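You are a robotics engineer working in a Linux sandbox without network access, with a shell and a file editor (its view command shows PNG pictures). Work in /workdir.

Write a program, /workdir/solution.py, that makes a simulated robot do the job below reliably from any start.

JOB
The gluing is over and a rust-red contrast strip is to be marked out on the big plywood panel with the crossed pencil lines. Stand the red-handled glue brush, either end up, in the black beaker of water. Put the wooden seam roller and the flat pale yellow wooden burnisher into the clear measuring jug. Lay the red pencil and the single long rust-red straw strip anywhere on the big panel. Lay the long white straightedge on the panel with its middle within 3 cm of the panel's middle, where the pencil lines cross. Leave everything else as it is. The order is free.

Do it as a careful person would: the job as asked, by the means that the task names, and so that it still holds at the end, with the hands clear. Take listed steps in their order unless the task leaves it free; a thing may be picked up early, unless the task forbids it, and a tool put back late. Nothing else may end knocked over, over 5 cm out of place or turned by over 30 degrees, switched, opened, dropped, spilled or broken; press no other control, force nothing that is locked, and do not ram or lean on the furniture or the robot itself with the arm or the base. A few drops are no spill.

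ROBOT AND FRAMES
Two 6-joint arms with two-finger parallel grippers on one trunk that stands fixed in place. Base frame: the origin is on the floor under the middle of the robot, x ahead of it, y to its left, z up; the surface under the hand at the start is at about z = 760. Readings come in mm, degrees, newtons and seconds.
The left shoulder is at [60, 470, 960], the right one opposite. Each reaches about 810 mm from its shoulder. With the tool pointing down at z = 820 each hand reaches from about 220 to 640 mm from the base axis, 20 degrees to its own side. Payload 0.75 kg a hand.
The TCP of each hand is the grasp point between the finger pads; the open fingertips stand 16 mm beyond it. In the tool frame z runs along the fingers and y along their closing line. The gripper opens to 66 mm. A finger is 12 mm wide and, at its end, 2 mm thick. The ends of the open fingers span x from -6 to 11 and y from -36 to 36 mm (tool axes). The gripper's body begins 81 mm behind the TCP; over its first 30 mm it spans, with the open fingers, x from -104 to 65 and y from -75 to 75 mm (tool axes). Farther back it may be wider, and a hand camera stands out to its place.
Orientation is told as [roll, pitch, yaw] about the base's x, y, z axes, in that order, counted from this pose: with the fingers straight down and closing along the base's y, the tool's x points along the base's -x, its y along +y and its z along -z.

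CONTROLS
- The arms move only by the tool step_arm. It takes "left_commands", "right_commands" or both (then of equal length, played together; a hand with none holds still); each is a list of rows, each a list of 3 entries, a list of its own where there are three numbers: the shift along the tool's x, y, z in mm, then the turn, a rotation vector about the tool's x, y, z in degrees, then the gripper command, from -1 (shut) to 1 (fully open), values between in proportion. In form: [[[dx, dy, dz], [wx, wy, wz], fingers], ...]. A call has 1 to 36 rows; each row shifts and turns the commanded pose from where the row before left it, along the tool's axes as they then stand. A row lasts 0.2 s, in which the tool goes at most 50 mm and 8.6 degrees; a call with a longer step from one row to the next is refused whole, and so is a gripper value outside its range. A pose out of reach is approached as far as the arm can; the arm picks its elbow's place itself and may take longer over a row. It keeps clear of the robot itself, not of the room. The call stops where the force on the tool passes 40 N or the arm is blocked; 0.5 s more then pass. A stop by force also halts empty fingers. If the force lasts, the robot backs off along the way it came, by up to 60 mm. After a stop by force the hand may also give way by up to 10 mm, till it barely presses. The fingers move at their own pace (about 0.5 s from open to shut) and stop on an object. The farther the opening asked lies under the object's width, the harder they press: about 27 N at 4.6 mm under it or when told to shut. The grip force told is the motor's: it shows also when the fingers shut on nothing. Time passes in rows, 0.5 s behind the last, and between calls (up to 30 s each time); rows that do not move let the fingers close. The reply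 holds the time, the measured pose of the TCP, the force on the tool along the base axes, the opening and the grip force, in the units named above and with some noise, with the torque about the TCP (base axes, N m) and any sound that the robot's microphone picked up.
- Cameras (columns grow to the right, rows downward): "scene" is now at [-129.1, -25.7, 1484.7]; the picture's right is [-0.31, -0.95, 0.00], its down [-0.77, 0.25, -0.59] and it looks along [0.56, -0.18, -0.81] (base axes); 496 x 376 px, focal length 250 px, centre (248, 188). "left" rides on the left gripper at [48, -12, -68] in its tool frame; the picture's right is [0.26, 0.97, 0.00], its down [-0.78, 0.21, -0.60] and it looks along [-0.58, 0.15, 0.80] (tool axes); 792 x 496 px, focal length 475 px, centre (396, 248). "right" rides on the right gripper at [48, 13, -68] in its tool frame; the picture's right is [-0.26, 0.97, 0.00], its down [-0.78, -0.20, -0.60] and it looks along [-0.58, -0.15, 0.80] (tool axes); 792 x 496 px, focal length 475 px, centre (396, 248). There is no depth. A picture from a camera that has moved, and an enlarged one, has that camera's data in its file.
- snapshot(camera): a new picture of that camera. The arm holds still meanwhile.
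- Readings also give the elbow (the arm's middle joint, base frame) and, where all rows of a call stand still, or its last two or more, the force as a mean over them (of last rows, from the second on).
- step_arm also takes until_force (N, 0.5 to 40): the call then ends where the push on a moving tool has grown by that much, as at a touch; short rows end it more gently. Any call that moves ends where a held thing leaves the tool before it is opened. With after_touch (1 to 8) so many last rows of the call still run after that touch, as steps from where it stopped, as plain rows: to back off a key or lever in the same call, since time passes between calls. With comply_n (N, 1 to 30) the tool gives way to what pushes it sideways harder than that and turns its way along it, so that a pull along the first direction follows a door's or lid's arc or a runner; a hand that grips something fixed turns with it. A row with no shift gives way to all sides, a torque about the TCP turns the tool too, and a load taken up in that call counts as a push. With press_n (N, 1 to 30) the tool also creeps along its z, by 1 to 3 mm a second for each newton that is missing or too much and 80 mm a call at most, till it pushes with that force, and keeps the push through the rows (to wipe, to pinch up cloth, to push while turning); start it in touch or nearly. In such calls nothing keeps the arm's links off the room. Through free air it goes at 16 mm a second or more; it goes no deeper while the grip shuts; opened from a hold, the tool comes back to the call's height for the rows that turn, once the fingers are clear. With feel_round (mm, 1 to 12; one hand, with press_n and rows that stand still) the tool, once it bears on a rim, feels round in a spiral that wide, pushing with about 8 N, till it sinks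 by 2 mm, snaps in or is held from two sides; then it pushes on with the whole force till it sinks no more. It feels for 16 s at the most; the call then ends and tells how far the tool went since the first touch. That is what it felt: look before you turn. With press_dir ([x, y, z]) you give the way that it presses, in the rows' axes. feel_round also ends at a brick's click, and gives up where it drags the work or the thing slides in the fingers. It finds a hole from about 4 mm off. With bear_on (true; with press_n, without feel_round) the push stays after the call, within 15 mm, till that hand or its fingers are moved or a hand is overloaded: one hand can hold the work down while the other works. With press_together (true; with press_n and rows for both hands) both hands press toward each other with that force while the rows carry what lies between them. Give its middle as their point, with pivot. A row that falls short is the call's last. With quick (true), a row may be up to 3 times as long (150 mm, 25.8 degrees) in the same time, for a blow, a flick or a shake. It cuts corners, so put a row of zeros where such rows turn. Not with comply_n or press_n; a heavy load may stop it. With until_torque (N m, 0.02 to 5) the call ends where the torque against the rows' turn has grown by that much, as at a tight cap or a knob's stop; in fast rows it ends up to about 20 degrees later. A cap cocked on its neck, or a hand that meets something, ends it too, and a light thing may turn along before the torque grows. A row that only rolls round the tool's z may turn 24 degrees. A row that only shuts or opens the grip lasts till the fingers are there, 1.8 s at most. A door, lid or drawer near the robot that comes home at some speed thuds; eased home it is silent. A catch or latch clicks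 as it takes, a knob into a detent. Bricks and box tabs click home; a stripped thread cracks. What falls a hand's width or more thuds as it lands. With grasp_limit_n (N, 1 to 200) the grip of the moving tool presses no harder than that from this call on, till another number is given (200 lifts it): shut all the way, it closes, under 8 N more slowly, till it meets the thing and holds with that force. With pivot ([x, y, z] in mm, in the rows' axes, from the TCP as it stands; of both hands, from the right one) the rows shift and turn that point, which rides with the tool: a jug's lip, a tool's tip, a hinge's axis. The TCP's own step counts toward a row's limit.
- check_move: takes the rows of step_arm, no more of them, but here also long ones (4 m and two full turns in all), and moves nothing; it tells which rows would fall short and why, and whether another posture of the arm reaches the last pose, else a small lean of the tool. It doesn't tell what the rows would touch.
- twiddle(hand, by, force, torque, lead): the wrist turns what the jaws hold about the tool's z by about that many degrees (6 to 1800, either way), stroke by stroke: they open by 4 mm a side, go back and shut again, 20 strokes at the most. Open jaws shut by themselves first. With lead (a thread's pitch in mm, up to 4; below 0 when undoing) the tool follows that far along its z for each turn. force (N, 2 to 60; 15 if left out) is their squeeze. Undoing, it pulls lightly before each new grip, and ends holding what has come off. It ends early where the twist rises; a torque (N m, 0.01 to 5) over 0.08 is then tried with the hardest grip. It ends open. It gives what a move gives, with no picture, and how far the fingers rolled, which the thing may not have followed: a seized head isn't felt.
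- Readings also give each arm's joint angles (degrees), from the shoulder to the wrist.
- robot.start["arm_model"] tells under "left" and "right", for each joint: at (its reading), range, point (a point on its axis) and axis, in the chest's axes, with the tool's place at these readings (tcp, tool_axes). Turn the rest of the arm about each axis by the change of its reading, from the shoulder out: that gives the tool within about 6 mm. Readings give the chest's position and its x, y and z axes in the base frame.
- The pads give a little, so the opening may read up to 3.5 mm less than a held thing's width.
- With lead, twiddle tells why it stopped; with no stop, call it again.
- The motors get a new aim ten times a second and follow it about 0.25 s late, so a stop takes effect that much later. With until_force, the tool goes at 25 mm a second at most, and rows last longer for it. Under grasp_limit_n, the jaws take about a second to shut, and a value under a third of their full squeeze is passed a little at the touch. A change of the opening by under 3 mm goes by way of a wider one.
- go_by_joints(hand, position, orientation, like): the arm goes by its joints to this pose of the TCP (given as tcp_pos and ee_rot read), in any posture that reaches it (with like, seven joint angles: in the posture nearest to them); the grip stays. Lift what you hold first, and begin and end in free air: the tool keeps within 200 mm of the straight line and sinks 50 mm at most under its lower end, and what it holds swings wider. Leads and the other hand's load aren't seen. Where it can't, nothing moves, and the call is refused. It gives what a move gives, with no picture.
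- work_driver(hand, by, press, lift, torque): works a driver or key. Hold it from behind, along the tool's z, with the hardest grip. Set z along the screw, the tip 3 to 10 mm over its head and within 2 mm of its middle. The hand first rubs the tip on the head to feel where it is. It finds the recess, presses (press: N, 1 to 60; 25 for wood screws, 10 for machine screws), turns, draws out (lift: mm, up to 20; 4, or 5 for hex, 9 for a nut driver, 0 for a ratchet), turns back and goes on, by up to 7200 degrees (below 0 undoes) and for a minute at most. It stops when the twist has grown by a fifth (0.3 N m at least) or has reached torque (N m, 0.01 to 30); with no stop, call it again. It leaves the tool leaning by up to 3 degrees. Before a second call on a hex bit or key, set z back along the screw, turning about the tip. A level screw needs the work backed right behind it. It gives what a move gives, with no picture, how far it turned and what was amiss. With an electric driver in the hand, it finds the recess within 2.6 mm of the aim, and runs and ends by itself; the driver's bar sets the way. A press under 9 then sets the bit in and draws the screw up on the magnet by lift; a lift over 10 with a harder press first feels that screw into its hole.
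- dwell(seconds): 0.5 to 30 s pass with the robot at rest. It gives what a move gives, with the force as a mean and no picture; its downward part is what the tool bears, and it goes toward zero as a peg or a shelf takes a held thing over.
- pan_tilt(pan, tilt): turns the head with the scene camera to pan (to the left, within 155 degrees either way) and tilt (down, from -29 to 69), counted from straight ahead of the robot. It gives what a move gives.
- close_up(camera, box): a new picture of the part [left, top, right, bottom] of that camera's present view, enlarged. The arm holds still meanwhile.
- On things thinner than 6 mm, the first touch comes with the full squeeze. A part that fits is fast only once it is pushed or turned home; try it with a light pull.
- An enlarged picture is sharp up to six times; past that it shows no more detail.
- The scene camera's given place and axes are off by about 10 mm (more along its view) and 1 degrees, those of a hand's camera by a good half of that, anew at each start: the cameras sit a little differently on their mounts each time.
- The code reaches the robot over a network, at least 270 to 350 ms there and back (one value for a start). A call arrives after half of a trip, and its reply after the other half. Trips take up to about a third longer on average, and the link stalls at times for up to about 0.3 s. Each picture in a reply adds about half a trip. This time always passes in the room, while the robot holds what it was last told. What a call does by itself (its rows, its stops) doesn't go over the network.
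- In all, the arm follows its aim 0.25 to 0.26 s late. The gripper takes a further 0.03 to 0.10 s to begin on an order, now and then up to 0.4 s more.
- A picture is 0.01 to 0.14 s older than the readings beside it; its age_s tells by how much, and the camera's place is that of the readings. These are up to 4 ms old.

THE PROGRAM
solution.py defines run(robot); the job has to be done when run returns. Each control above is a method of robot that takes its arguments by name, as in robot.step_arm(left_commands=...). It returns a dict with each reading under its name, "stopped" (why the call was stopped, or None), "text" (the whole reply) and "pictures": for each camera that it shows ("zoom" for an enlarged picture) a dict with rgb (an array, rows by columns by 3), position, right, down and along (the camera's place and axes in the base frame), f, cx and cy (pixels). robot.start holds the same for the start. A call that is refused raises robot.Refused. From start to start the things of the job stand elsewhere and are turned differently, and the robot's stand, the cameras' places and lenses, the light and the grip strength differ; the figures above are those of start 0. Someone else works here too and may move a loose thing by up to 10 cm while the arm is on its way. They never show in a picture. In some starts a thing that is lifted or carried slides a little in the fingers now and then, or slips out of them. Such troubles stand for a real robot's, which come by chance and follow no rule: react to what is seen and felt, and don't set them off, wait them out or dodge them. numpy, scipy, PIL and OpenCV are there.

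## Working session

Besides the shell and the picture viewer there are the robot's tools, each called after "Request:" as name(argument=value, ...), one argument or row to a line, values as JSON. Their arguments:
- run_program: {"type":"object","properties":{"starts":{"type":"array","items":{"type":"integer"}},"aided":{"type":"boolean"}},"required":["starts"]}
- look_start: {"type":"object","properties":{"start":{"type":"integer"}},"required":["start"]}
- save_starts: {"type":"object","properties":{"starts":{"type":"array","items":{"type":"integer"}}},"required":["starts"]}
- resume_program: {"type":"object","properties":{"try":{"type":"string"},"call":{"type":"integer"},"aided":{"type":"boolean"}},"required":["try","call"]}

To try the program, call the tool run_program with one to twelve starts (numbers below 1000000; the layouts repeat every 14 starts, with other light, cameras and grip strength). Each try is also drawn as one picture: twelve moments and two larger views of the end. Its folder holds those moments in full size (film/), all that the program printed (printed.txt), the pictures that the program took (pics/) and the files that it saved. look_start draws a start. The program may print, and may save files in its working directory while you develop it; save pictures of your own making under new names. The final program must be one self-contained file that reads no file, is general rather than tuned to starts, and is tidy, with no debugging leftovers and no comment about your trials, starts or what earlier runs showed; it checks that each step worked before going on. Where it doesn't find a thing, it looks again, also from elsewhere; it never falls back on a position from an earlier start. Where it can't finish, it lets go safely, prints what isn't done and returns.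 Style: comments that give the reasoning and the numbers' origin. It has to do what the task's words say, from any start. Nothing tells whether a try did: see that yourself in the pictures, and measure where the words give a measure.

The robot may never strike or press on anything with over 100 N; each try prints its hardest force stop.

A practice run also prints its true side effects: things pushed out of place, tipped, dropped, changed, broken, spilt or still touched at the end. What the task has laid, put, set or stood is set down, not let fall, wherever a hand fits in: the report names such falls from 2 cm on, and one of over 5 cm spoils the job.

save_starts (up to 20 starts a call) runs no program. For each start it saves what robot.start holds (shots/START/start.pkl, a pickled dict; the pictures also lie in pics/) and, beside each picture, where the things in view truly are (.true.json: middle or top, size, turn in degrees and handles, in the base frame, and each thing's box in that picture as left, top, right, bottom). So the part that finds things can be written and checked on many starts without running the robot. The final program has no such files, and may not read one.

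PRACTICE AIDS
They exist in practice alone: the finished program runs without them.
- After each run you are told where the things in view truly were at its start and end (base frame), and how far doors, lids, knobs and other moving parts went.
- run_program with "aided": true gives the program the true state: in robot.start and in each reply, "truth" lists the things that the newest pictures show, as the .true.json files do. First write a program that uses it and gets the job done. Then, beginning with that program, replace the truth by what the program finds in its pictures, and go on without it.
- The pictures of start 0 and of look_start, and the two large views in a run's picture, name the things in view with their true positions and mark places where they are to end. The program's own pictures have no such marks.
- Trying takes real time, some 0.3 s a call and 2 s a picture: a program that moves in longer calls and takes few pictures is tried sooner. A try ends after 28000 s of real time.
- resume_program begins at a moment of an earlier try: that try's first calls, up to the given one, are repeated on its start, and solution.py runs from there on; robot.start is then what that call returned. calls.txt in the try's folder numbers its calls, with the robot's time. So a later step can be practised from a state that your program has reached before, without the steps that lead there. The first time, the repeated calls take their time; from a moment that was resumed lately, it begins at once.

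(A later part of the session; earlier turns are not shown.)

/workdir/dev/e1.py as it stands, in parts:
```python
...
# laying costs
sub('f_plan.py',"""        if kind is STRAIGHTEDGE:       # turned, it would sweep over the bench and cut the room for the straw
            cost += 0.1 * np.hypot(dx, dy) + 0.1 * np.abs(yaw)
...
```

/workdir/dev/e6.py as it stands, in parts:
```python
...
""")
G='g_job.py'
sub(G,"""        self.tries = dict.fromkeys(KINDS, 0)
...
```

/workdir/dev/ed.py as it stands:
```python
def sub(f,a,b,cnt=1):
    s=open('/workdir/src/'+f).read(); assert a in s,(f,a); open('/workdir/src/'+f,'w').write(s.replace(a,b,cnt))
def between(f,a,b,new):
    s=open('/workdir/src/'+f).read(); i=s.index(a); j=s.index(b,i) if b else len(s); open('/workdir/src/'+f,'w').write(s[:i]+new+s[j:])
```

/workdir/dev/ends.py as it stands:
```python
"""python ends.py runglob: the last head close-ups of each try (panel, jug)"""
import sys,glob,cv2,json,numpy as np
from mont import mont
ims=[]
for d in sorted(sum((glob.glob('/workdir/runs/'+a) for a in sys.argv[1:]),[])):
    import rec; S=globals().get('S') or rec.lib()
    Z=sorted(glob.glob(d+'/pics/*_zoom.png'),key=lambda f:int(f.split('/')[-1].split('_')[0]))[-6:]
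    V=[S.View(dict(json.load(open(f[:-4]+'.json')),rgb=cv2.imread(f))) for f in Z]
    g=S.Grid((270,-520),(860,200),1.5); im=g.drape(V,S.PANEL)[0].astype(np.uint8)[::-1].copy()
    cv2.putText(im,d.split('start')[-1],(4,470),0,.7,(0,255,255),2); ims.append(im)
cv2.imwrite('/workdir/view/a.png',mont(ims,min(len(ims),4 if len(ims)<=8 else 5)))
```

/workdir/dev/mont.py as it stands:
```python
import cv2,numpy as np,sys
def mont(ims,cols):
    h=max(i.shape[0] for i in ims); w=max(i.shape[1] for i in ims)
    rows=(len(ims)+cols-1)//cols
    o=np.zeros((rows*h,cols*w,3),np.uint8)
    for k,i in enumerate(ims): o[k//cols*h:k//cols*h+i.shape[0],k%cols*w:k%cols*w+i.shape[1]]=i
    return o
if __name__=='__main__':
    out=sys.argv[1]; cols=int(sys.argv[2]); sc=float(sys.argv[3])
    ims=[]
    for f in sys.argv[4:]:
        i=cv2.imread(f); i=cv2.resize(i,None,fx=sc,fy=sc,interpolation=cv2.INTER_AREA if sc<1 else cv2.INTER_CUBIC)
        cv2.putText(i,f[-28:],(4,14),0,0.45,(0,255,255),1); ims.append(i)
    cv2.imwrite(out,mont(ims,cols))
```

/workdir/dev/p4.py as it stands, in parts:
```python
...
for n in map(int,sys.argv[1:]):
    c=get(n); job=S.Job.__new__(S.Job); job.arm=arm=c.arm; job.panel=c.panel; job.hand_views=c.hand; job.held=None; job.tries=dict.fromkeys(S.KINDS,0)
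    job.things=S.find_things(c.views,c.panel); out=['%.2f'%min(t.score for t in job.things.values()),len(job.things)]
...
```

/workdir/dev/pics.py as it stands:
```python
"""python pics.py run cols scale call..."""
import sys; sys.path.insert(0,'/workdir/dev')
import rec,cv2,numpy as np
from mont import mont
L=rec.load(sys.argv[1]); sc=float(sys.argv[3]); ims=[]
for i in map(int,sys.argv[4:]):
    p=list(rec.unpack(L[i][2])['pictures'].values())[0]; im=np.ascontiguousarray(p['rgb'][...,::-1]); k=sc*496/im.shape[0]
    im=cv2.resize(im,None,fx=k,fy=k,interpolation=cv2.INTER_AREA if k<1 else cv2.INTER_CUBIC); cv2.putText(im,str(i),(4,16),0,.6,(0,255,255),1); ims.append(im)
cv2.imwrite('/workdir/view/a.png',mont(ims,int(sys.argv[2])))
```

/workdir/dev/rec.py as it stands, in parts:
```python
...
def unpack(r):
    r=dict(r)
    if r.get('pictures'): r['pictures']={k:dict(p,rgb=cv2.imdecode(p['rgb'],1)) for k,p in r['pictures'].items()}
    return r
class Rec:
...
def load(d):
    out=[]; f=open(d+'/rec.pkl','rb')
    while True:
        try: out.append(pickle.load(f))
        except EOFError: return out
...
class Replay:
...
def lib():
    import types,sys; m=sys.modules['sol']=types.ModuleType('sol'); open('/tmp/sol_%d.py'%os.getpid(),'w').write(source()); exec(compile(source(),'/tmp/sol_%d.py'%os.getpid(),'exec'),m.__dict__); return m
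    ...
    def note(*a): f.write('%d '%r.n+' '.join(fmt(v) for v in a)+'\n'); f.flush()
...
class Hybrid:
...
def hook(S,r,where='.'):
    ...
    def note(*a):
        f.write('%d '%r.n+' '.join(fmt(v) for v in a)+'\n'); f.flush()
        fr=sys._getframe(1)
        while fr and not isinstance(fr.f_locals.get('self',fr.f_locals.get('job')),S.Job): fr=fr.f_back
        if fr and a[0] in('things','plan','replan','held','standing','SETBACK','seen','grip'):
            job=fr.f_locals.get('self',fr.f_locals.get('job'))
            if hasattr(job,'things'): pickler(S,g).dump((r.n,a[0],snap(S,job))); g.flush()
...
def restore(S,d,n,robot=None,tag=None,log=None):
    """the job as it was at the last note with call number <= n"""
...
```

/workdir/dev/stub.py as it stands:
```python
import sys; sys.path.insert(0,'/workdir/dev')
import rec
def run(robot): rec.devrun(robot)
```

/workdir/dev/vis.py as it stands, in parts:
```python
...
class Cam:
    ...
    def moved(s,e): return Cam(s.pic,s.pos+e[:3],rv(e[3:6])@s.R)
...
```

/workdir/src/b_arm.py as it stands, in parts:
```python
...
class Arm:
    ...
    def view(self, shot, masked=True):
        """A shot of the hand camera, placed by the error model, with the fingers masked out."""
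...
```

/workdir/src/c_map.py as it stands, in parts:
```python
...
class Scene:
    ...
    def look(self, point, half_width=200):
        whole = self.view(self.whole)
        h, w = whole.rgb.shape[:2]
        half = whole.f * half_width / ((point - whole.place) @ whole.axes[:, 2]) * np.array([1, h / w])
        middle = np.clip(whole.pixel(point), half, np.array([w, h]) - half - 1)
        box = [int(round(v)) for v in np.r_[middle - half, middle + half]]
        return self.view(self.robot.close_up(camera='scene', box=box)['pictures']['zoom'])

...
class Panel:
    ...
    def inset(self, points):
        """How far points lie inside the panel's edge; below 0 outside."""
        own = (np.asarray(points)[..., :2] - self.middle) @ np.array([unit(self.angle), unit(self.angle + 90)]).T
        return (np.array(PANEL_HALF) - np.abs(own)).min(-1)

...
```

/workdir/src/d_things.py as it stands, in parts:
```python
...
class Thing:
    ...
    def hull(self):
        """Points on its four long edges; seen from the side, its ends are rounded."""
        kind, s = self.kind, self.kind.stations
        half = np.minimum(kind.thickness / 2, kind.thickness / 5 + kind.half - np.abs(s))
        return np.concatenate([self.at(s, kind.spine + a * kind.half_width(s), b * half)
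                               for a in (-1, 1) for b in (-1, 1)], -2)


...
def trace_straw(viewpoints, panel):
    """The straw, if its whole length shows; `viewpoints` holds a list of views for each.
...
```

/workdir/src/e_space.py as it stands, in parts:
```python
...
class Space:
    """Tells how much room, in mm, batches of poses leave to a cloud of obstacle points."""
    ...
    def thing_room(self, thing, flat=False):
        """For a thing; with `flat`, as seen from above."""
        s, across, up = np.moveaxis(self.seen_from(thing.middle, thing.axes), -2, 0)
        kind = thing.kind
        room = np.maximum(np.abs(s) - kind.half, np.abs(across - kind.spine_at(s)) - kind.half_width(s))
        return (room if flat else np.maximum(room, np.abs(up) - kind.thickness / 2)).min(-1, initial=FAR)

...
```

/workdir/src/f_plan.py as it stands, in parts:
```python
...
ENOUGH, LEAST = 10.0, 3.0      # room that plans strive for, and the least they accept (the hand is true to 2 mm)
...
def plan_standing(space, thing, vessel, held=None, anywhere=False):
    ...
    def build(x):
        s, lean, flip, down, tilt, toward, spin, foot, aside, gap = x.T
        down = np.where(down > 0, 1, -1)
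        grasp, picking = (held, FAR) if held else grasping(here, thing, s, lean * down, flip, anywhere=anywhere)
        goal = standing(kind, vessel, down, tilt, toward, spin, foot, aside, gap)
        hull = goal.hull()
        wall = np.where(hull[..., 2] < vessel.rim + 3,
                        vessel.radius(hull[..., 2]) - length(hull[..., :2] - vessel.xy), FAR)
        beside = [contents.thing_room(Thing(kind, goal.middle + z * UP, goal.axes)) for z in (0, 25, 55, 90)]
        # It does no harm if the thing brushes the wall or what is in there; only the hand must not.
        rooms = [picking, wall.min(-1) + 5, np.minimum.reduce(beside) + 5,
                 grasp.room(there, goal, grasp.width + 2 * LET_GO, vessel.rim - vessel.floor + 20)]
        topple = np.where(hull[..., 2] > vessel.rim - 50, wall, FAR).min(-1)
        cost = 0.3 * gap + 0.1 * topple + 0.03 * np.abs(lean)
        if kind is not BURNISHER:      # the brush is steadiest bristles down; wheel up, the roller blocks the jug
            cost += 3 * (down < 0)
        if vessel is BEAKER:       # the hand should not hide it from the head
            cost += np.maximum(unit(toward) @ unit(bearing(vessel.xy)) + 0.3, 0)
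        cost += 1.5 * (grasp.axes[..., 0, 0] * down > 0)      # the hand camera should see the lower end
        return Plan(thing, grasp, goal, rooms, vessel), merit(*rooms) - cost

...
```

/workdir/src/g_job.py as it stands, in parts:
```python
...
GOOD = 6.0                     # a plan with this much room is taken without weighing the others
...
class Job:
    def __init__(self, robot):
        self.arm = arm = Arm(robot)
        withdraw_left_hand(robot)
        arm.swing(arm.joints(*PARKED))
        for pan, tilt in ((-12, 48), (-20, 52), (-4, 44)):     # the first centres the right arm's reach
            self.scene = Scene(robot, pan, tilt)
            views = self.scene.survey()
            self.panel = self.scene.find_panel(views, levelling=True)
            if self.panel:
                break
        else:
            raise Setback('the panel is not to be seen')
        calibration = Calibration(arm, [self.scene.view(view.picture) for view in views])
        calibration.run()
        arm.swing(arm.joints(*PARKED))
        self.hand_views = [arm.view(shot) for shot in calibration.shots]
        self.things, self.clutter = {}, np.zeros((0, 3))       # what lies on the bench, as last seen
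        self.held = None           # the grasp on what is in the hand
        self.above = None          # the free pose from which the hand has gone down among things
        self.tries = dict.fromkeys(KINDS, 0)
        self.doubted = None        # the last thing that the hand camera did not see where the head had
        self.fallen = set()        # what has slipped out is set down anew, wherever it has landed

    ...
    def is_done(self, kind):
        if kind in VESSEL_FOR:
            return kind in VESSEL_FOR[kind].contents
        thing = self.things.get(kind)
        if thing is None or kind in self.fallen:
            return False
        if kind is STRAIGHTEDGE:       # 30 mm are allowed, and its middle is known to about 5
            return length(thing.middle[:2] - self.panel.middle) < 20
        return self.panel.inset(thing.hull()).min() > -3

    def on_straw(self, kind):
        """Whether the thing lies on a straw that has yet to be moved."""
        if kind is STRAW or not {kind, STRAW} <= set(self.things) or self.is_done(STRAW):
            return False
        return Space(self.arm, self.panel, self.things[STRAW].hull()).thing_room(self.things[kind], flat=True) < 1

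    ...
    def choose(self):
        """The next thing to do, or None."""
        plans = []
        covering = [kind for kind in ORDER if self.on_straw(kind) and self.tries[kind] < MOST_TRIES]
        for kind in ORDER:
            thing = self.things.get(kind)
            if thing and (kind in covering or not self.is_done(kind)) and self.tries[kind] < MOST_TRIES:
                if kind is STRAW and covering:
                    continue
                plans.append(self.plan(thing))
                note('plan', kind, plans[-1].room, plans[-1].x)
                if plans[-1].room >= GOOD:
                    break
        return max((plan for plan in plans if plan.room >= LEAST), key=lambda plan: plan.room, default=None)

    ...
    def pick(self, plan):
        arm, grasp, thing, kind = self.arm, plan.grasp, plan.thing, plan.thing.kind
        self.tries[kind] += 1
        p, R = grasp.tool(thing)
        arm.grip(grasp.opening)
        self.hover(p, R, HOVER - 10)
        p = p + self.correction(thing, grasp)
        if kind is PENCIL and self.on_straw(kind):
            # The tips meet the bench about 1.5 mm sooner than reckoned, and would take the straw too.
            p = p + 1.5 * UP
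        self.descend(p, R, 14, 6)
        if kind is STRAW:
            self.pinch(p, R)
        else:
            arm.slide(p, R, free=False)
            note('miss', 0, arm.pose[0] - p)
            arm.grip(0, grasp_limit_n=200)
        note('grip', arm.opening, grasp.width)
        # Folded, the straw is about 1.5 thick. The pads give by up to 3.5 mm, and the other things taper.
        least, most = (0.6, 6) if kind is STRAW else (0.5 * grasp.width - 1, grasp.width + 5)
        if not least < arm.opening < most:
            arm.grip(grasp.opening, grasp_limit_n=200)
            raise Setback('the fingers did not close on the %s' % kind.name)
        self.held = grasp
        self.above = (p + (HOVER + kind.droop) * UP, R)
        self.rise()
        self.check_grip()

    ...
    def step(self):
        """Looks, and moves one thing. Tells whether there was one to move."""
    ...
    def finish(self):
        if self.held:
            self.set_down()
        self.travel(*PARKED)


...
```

```bash
cd /workdir/dev; cat > e7.py <<'E'
from ed import *
sub('g_job.py',"""                if plans[-1].room >= GOOD:
                    break
""","""                # The roller's wheel is hard to get past a burnisher that is already in the jug.
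                if plans[-1].room >= (LEAST + 1 if kind is ROLLER else GOOD):
                    break
""")
sub('f_plan.py',"cost = 0.3 * gap + 0.1 * topple + 0.03 * np.abs(lean)","cost = 0.3 * gap + 0.1 * topple + 0.03 * np.abs(lean) + 0.015 * np.abs(s)")
E
python e7.py; nproc; (timeout 560 python p4.py 14 16 17 18 > /tmp/p4a.txt 2>&1 &) ; (timeout 560 python p4.py 20 22 23 25 > /tmp/p4b.txt 2>&1 &); timeout 560 python p4.py 27 29 33 35 38 40; sleep 5; cat /tmp/p4a.txt /tmp/p4b.txt
```

```text
2
Traceback (most recent call last):
  File "/workdir/dev/p4.py", line 11, in <module>
    pl=job.choose()
  File "/tmp/sol_6490.py", line 1597, in choose
    covering = [kind for kind in ORDER if self.on_straw(kind) and self.tries[kind] < MOST_TRIES]
                                          ~~~~~~~~~~~~~^^^^^^
  File "/tmp/sol_6490.py", line 1561, in on_straw
    if kind is STRAW or not {kind, STRAW} <= set(self.things) or self.is_done(STRAW):
                                                                 ~~~~~~~~~~~~^^^^^^^
  File "/tmp/sol_6490.py", line 1553, in is_done
    if thing is None or kind in self.fallen:
                                ^^^^^^^^^^^
AttributeError: 'Job' object has no attribute 'fallen'
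Traceback (most recent call last):
  File "/workdir/dev/p4.py", line 11, in <module>
    pl=job.choose()
  File "/tmp/sol_6489.py", line 1597, in choose
    covering = [kind for kind in ORDER if self.on_straw(kind) and self.tries[kind] < MOST_TRIES]
                                          ~~~~~~~~~~~~~^^^^^^
  File "/tmp/sol_6489.py", line 1561, in on_straw
    if kind is STRAW or not {kind, STRAW} <= set(self.things) or self.is_done(STRAW):
                                                                 ~~~~~~~~~~~~^^^^^^^
  File "/tmp/sol_6489.py", line 1553, in is_done
    if thing is None or kind in self.fallen:
                                ^^^^^^^^^^^
AttributeError: 'Job' object has no attribute 'fallen'Traceback (most recent call last):
  File "/workdir/dev/p4.py", line 11, in <module>
    pl=job.choose()
  File "/tmp/sol_6491.py", line 1597, in choose
    covering = [kind for kind in ORDER if self.on_straw(kind) and self.tries[kind] < MOST_TRIES]
                                          ~~~~~~~~~~~~~^^^^^^
  File "/tmp/sol_6491.py", line 1561, in on_straw
    if kind is STRAW or not {kind, STRAW} <= set(self.things) or self.is_done(STRAW):
                                                                 ~~~~~~~~~~~~^^^^^^^
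  File "/tmp/sol_6491.py", line 1553, in is_done
    if thing is None or kind in self.fallen:
                                ^^^^^^^^^^^
AttributeError: 'Job' object has no attribute 'fallen'
```

```bash
cd /workdir/dev; sed -i 's/job.held=None; job.tries/job.held=None; job.fallen=set(); job.tries/' p4.py; cat redo.py; tail -22 ../runs/020_start82/notes.txt | cut -c1-160; tail -14 ../runs/020_start82/calls.txt | cut -c1-120; (timeout 560 python p4.py 14 16 17 18 20 22 23 > /tmp/p4a.txt 2>&1 &) ; timeout 560 python p4.py 25 27 29 33 35 38 40; sleep 15; cat /tmp/p4a.txt
```

```text
"""replays a run with the present source to write its state.pkl"""
import rec,sys,os
d=sys.argv[1]; S=rec.lib(); r=rec.Replay(d); os.rename(d+'/notes.txt',d+'/notes0.txt'); rec.hook(S,r,d)
try: S.run(r)
except rec.End as e: print(d,e)
248 vessel beaker [338 -309] 0.34
248 straw 1 [[437 -468 760] 178 -203]
248 plan straw 14.0 [-3.3 -0.01 0.19 0.00 -55 -55 -179]
251 hover [1.9 0.14 1.5]
252 seen straw 0.97 1.9 0.09 -1.1
253 miss 14 [0.05 0.40 0.13]
254 miss 6 [0.11 0.67 -0.22]
255 touch 3.6 -0.44
256 touch 2.6 0.00
257 touch 1.2 -0.10
258 touch 0.06 0.17
259 touch -0.04 3.5
260 pinch 5 1.7
260 grip 1.7 9.0
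263 hover [-0.03 -0.34 0.85]
264 miss 20 [0.28 0.58 0.64]
265 miss 8 [-0.72 -0.01 0.22]
266 miss 0 [-0.25 0.01 -0.11]
275 things [[straight 0.88] [pencil 0.68]]
275 vessel jug [359 101] 0.42
275 vessel beaker [338 -309] 0.31
275 straw 1 [[486 -196 769] 2.0 18.0]
263 601.2 s step_arm
264 603.5 s step_arm
265 605.1 s step_arm
266 606.6 s step_arm
267 608.0 s step_arm
268 610.7 s step_arm
269 617.2 s step_arm
270 617.5 s close_up
271 618.0 s close_up
272 618.5 s close_up
273 619.0 s close_up
274 619.6 s close_up
275 620.1 s close_up
276 631.8 s step_arm
11 0.61 6 rolle 9.2(63,99) rolle> 10.2(75,73) g2 burni 6.2(69,61) burni> 9.0(103,69) g14 brush> 10.0(74,112) g0 strai 10.0(56,80) straw 12.4(97,66) penci 14.0(107,72) LEFT [] 58s
13 0.65 6 rolle 8.9(60,62) rolle> 10.0(61,74) g1 burni 9.0(101,69) burni> 10.0(62,74) g12 brush> 10.0(100,106) g0 strai 10.0(56,83) penci 14.0(126,81) straw 13.7(111,74) LEFT [] 70s
1 0.65 6 rolle 9.0(62,90) rolle> 10.0(87,77) g2 burni 9.1(55,75) burni> 10.1(90,73) g12 brush> 10.0(73,116) g0 strai 10.0(56,79) penci 14.0(98,77) straw 14.0(95,64) LEFT [] 68s
5 0.75 6 rolle 10.3(63,62) rolle> 11.3(82,78) g0 burni> 9.8(65,87) g16 brush> 10.2(97,115) g0 strai 13.0(65,65) penci 14.0(95,90) straw 14.0(110,81) LEFT [] 52s
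7 0.71 6 rolle 8.9(62,64) rolle> 10.0(61,74) g2 burni> 10.1(93,74) g10 brush> 10.0(91,105) g0 strai 6.1(50,83) penci 14.0(120,85) straw 14.0(109,75) LEFT [] 52s
10 0.69 6 rolle 8.5(54,54) rolle> 10.3(85,74) g2 burni> 7.2(87,69) g15 brush> 10.0(76,121) g0 strai 9.9(56,80) penci 14.0(96,76) straw 14.0(96,67) LEFT [] 51s
12 0.74 6 rolle 8.9(57,61) rolle> 9.9(88,74) g4 burni> 7.3(90,78) g7 brush> 10.0(70,131) g0 strai 10.0(55,92) penci 14.0(131,83) straw 11.7(110,70) LEFT [] 49s
0 0.74 6 rolle 9.5(62,63) rolle> 10.0(59,73) g4 burni> 8.6(72,74) g13 brush> 10.0(77,116) g0 strai 10.0(54,91) penci 14.0(107,82) straw 13.6(109,75) LEFT [] 56s
2 0.67 6 rolle 6.5(51,51) rolle> 6.7(86,72) g0 burni 9.0(100,60) burni> 8.4(109,72) g8 brush> 10.0(86,105) g0 strai 14.0(85,62) penci 12.5(95,65) straw 10.7(94,57) LEFT [] 73s
3 0.72 6 rolle 9.8(57,56) rolle> 10.4(84,79) g0 burni> 10.0(125,95) g8 brush> 10.0(72,123) g0 strai 10.0(56,75) penci 14.0(75,87) straw 14.0(94,72) LEFT [] 53s
4 0.71 6 rolle 9.0(62,56) rolle> 10.0(60,74) g3 burni> 6.2(122,68) g11 brush> 10.0(81,123) g0 strai 10.0(56,83) straw 14.0(111,78) penci 10.4(97,78) LEFT [] 55s
6 0.70 6 rolle 9.5(70,62) rolle> 10.2(86,84) g0 burni> 6.4(104,78) g0 brush> 10.2(96,99) g0 strai 10.0(56,85) penci 14.0(108,62) straw 10.1(105,82) LEFT [] 52s
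8 0.70 6 rolle 8.7(56,76) rolle> 8.8(115,76) g4 burni> 8.9(97,74) g7 brush> 10.0(80,148) g0 strai 11.3(57,90) straw 10.1(115,56) penci 13.5(111,82) LEFT [] 47s
9 0.66 6 rolle 9.0(58,62) rolle> 10.0(92,74) g3 burni> 8.5(115,80) g13 brush> 10.0(83,103) g0 strai 6.6(51,90) penci 14.0(110,84) straw 14.0(110,78) LEFT [] 52s
```

```bash
cd /workdir; cat > solution.py <<'E'
import sys; sys.path.insert(0,'/workdir/dev')
import rec
def run(robot):
    S=rec.lib(); r=rec.Rec(robot); rec.hook(S,r)
    job=rec.restore(S,'/workdir/runs/020_start82',275,r,tag='things')
    job.fallen=set(); job.doubted=None
    for i in range(3):
        job.fallen.add(S.STRAW)
        try: job.step()
        except S.Setback as e: print('setback',e); S.note('SETBACK',e)
    job.look(); print(job.is_done(S.STRAW))
    job.finish()
E
grep -n "def survey" -A22 src/c_map.py | head -60; grep -n "class Scene" -A32 src/c_map.py
```

```text
26:    def survey(self):
27-        """Six overlapping close-ups of the bench, about 1 mm to the pixel."""
28-        return [self.look(np.array([x, y, TABLE]))
29-                for x, ys in ((400, (-550, -240, 70)), (690, (-590, -270, 50))) for y in ys]
30-
31-    def find_panel(self, views, levelling=False):
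32-        """The panel, or None. When `levelling`, its size and right angles tell this camera's height and tilt."""
33-        grid = Grid(BENCH_LOW, BENCH_HIGH, 4)
34-        rgb, seen = grid.drape(views, PANEL)
35-        r, g, b = rgb.transpose(2, 0, 1)
36-        vote = -1.0 * (seen & (rgb.mean(2) < 110))
37-        vote[(r > 150) & (b > 0.62 * r) & (b < 0.93 * r) & (g - b < 0.62 * (r - b))] = 1
38-        best = (-np.inf,)
39-        for angle in range(0, 180, 2):
40-            shape = np.zeros((131, 131), np.float32)
41-            for rim, value in ((12, -0.7), (0, 1)):
42-                size = tuple((np.array(PANEL_HALF) + rim) * 2 / grid.step)
43-                corners = np.rint(16 * cv2.boxPoints(((65, 65), size, angle))).astype(np.int32)
44-                cv2.fillConvexPoly(shape, corners, value, shift=4)
45-            score = cv2.filter2D(vote.astype(np.float32), -1, shape, borderType=cv2.BORDER_CONSTANT)
46-            best = max(best, (score.max(), cv2.minMaxLoc(score)[3], angle))
47-        x = np.r_[grid.place(best[1]), best[2], 0, 0, 0]       # middle, angle, rise, two tilts
48-        for reach in (30, 18, 10, 8):
4:class Scene:
5-    """The head camera, with its pose corrected on the panel."""
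6-
7-    def __init__(self, robot, pan, tilt):
8-        self.robot = robot
9-        self.rise, self.tilt = 0.0, np.eye(3)
10-        # The head stays like this throughout, so that one correction holds for all pictures.
11-        robot.pan_tilt(pan=pan, tilt=tilt)
12-        self.whole = robot.snapshot(camera='scene')['pictures']['scene']
13-
14-    def view(self, picture):
15-        told = View(picture)
16-        return View(picture, told.place + self.rise * UP, self.tilt @ told.axes)
17-
18-    def look(self, point, half_width=200):
19-        whole = self.view(self.whole)
20-        h, w = whole.rgb.shape[:2]
21-        half = whole.f * half_width / ((point - whole.place) @ whole.axes[:, 2]) * np.array([1, h / w])
22-        middle = np.clip(whole.pixel(point), half, np.array([w, h]) - half - 1)
23-        box = [int(round(v)) for v in np.r_[middle - half, middle + half]]
24-        return self.view(self.robot.close_up(camera='scene', box=box)['pictures']['zoom'])
25-
26-    def survey(self):
27-        """Six overlapping close-ups of the bench, about 1 mm to the pixel."""
28-        return [self.look(np.array([x, y, TABLE]))
29-                for x, ys in ((400, (-550, -240, 70)), (690, (-590, -270, 50))) for y in ys]
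30-
31-    def find_panel(self, views, levelling=False):
32-        """The panel, or None. When `levelling`, its size and right angles tell this camera's height and tilt."""
33-        grid = Grid(BENCH_LOW, BENCH_HIGH, 4)
34-        rgb, seen = grid.drape(views, PANEL)
35-        r, g, b = rgb.transpose(2, 0, 1)
36-        vote = -1.0 * (seen & (rgb.mean(2) < 110))
```

Request:
resume_program(
  try="020_start82",
  call=269,
)

```text
start 82: the program ran to its end; ended at 823 s after 93 calls; force stops 0; side effects: none; picture: runs/021_start82/film.png
truly, at the start (base frame, mm): red glue brush middle [540.0, -229.0, 773.0], turned -23.0 degrees; black mixing beaker middle [350.0, -320.0, 803.0], turned 90.0 degrees; wooden seam roller middle [541.0, -144.0, 782.0], turned 90.0 degrees; measuring jug middle [355.0, 90.0, 832.0], turned 180.0 degrees; boxwood burnisher middle [360.0, -148.0, 772.0], turned 141.0 degrees; pencil middle [365.0, -469.0, 764.0], turned 5.0 degrees; pencilled plywood panel middle [549.0, -151.0, 765.0], turned 135.0 degrees; rust stock straw middle [450.0, -480.0, 761.0], its own corners [[590.0, -479.0, 760.0], [310.0, -472.0, 760.0], [310.0, -481.0, 760.0], [590.0, -488.0, 760.0]], 100% lying open; white straightedge middle [611.0, -67.0, 773.0], turned 90.0 degrees; press hand wheel middle [441.0, 585.0, 1016.0], turned to 0.0 degrees (shut 0.0, open 2088.0); mint nozzle cap middle [350.0, 300.0, 919.0], turned 90.0 degrees; press platen middle [435.0, 585.0, 858.0], slid to 0.0 (shut 0.0, open 58.0); white glue bottle middle [350.0, 300.0, 833.0], turned 90.0 degrees; trimmed straw wedge middle [404.0, -217.0, 769.0], its own corners [[478.0, -207.0, 769.0], [329.0, -222.0, 769.0], [330.0, -231.0, 769.0], [478.0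, -208.0, 769.0]], 100% lying open; masking tape roll middle [700.0, -460.0, 886.0], turned 70.0 degrees; seam roller wheel middle [475.0, -150.0, 784.0], turned to -2.9 degrees (shut 0.0, open 360.0)
truly, at the end (base frame, mm): red glue brush middle [350.0, -295.0, 843.0], turned -91.0 degrees; black mixing beaker middle [350.0, -320.0, 803.0], turned 90.0 degrees; wooden seam roller middle [377.0, 100.0, 832.0], turned 108.0 degrees; measuring jug middle [355.0, 90.0, 832.0], turned -180.0 degrees; boxwood burnisher middle [359.0, 70.0, 828.0], turned -15.0 degrees; pencil middle [501.0, -259.0, 773.0], turned 1.0 degrees; pencilled plywood panel middle [550.0, -150.0, 765.0], turned 135.0 degrees; rust stock straw middle [515.0, -212.0, 773.0], its own corners [[379.0, -229.0, 771.0], [650.0, -191.0, 777.0], [648.0, -182.0, 775.0], [378.0, -220.0, 769.0]], 100% lying open; white straightedge middle [545.0, -145.0, 773.0], turned 96.0 degrees; press hand wheel middle [441.0, 585.0, 1016.0], turned to 0.0 degrees (shut 0.0, open 2088.0); mint nozzle cap middle [350.0, 300.0, 919.0], turned 90.0 degrees; press platen middle [435.0, 585.0, 858.0], slid to 0.0 (shut 0.0, open 58.0); white glue bottle middle [350.0, 300.0, 833.0], turned 90.0 degrees; small hammer middle [454.0, -605.0, 771.0], turned 28.0 degrees; white glue dish middle [570.0, 250.0, 774.0], turned 90.0 degrees; golden straw coaster middle [675.0, 530.0, 765.0], turned 92.0 degrees
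truly, parts that move: press hand wheel turns from 0 (shut) to 2088 (open) degrees: 0 at the start, 0 to 0 on the way, 0 at the end; press platen slides from 0 (shut) to 58 (open) mm: 0 at the start, 0 to 0 on the way, 0 at the end; seam roller wheel turns from 0 (shut) to 360 (open) degrees: -2.9 at the start, -173.3 to -2.2 on the way, -172.4 at the end
True
```

```bash
cd /workdir; cp dev/stub.py solution.py; cat runs/021_start82/notes.txt | cut -c1-130 | grep -v -E "miss|touch|vessel"; python dev/ends.py '021_*'
```

```text
6 things [[straight 0.88] [pencil 0.66]]
6 straw 1 [[488 -195 769] -178 21]
6 plan straight 6.6 [0.03 -23 -0.55 -0.14 -3.2 6.0 5.6]
9 hover [-0.06 -0.22 1.8]
10 seen straight 0.90 0.25 -0.26 -0.11
14 grip 40 40
17 hover [-0.82 0.48 -0.23]
29 things [[straight 0.90] [pencil 0.67] [straw 0.59]]
29 straw 1 [[481 -196 769] 176 12.6]
29 plan straw 10.7 [-0.02 0.01 -0.57 0.00 -40 -65 2.2]
32 hover [-0.23 1.6 1.3]
33 seen straw 0.35 5.4 0.57 -4.4
42 pinch 5 1.3
42 grip 1.3 9.0
45 hover [0.60 -0.36 1.4]
57 things [[straight 0.90] [pencil 0.68]]
57 straw 1 [[505 -205 769] 2.9 29]
57 plan straw 10.3 [0.96 -0.00 -0.01 0.00 -30 -69 -0.90]
60 hover [-0.56 0.43 2.7]
61 seen straw 0.53 6.5 -0.64 0.20
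71 pinch 5 1.7
71 grip 1.7 9.0
74 hover [0.11 0.99 2.0]
86 things [[straight 0.90] [pencil 0.67]]
92 straw 3 [[505 -208 769] 6.7 19.7]
```

```bash
cd /workdir/dev; python pics.py ../runs/021_start82 3 0.75 1 24 52 81 82 84; python - <<'E'
import sys; sys.path.insert(0,'/workdir/dev')
import rec
L=rec.load('/workdir/runs/021_start82'); print([(i,n) for i,(n,k,r) in enumerate(L) if n in('close_up','snapshot')])
E
```

```text
[(1, 'close_up'), (2, 'close_up'), (3, 'close_up'), (4, 'close_up'), (5, 'close_up'), (6, 'close_up'), (10, 'snapshot'), (24, 'close_up'), (25, 'close_up'), (26, 'close_up'), (27, 'close_up'), (28, 'close_up'), (29, 'close_up'), (33, 'snapshot'), (52, 'close_up'), (53, 'close_up'), (54, 'close_up'), (55, 'close_up'), (56, 'close_up'), (57, 'close_up'), (61, 'snapshot'), (81, 'close_up'), (82, 'close_up'), (83, 'close_up'), (84, 'close_up'), (85, 'close_up'), (86, 'close_up'), (89, 'snapshot'), (92, 'snapshot')]
```

View /workdir/view/a.png

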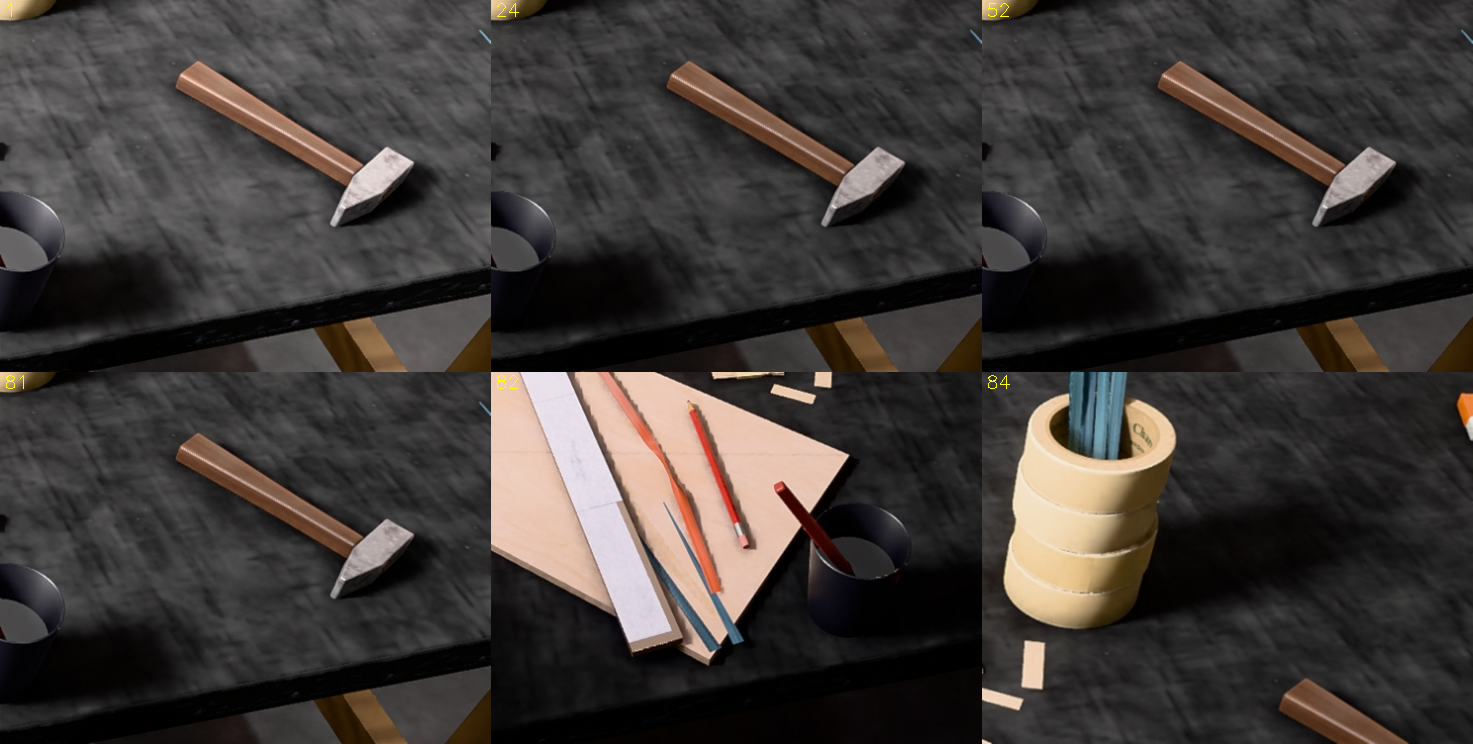

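```bash
cd /workdir/dev; cat > e8.py <<'E'
from ed import *
sub('g_job.py',"""        self.doubted = None        # the last""","""        self.moved = dict.fromkeys(KINDS, 0)       # in what order; of two things the one moved later lies on top
        self.doubted = None        # the last""")
sub('g_job.py',"""        return self.panel.inset(thing.hull()).min() > -3

""","""        if kind is STRAW and self.tries[kind] < 3 and min(map(self.from_straw, KINDS)) < -2:
            return False           # an end propped on something is worth another pinch or two
        return self.panel.inset(thing.hull()).min() > -3

    def from_straw(self, kind):
        \"\"\"How far the thing is from the straw as seen from above; below 0 if they cross.\"\"\"
        if kind is STRAW or not {kind, STRAW} <= set(self.things):
            return FAR
        return Space(self.arm, self.panel, self.things[STRAW].hull()).thing_room(self.things[kind], flat=True)

""")
sub('g_job.py',"""        if kind is STRAW or not {kind, STRAW} <= set(self.things) or self.is_done(STRAW):
            return False
        return Space(self.arm, self.panel, self.things[STRAW].hull()).thing_room(self.things[kind], flat=True) < 1
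""","""        return self.moved[kind] >= self.moved[STRAW] and self.from_straw(kind) < 1 and not self.is_done(STRAW)
""")
sub('g_job.py',"""        self.held = grasp
        self.above""","""        self.held = grasp
        self.moved[kind] = max(self.moved.values()) + 1
        self.above""")
E
python e8.py; sed -i 's/job.fallen=set(); job.tries/job.fallen=set(); job.moved=dict.fromkeys(S.KINDS,0); job.tries/' p4.py
cat > /tmp/a82.py <<'E'
import sys,glob; sys.path.insert(0,'/workdir/dev')
from rp import *
for d in sorted(glob.glob('/workdir/runs/0[12][90]_start[78]?')):
    log=rec.load(d); job=rec.restore(S,d,9999,tag='things',log=log); job.fallen=set(); job.moved=dict.fromkeys(S.KINDS,0); job.moved[S.STRAW]=1
    i=max(i for i,(n,k,r) in enumerate(log) if n=='close_up'); views=[job.scene.view(rec.unpack(log[j][2])['pictures']['zoom']) for j in range(i-5,i+1)]
    st=S.trace_straw([views],job.panel)
    if st is None: print(d[-7:],'no trace'); continue
    job.things[S.STRAW]=st
    print(d[-7:],[round(float(job.from_straw(k)),1) for k in (S.STRAIGHTEDGE,S.PENCIL)],round(job.panel.inset(st.hull()).min(),1),job.is_done(S.STRAW),[job.on_straw(k) for k in (S.STRAIGHTEDGE,S.PENCIL)])
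E
python /tmp/a82.py; timeout 300 python p4.py 22 23; cat ../solution.py
```

```text
start70 [18.9, 36.5] 15.9 True [False, False]
start71 [40.0, 19.8] -2.0 True [False, False]
start72 [20.6, 22.5] 3.0 True [False, False]
start73 [30.6, 34.6] 4.3 True [False, False]
start74 [20.1, 40.0] 21.7 True [False, False]
start75 no trace
start76 [18.8, 40.0] 29.2 True [False, False]
start77 [20.8, 14.9] 5.3 True [False, False]
start78 [12.6, 40.0] 27.3 True [False, False]
start79 [17.5, 38.9] 14.7 True [False, False]
start80 [22.2, 40.0] 16.3 True [False, False]
start81 [8.4, 21.1] 27.9 True [False, False]
start82 [-5.3, 40.0] 18.0 False [False, False]
start83 [24.6, 25.6] 8.7 True [False, False]
8 0.70 6 rolle 8.7(56,76) rolle> 8.8(115,76) g4 burni> 8.9(97,74) g7 brush> 10.0(80,148) g0 strai 11.3(57,90) straw 10.1(115,56) penci 13.5(111,82) LEFT [] 42s
9 0.66 6 rolle 9.0(58,62) rolle> 10.0(92,74) g3 burni> 8.5(115,80) g13 brush> 10.0(83,103) g0 strai 6.6(51,90) penci 14.0(110,84) straw 14.0(110,78) LEFT [] 50s
import sys; sys.path.insert(0,'/workdir/dev')
import rec
def run(robot): rec.devrun(robot)
```

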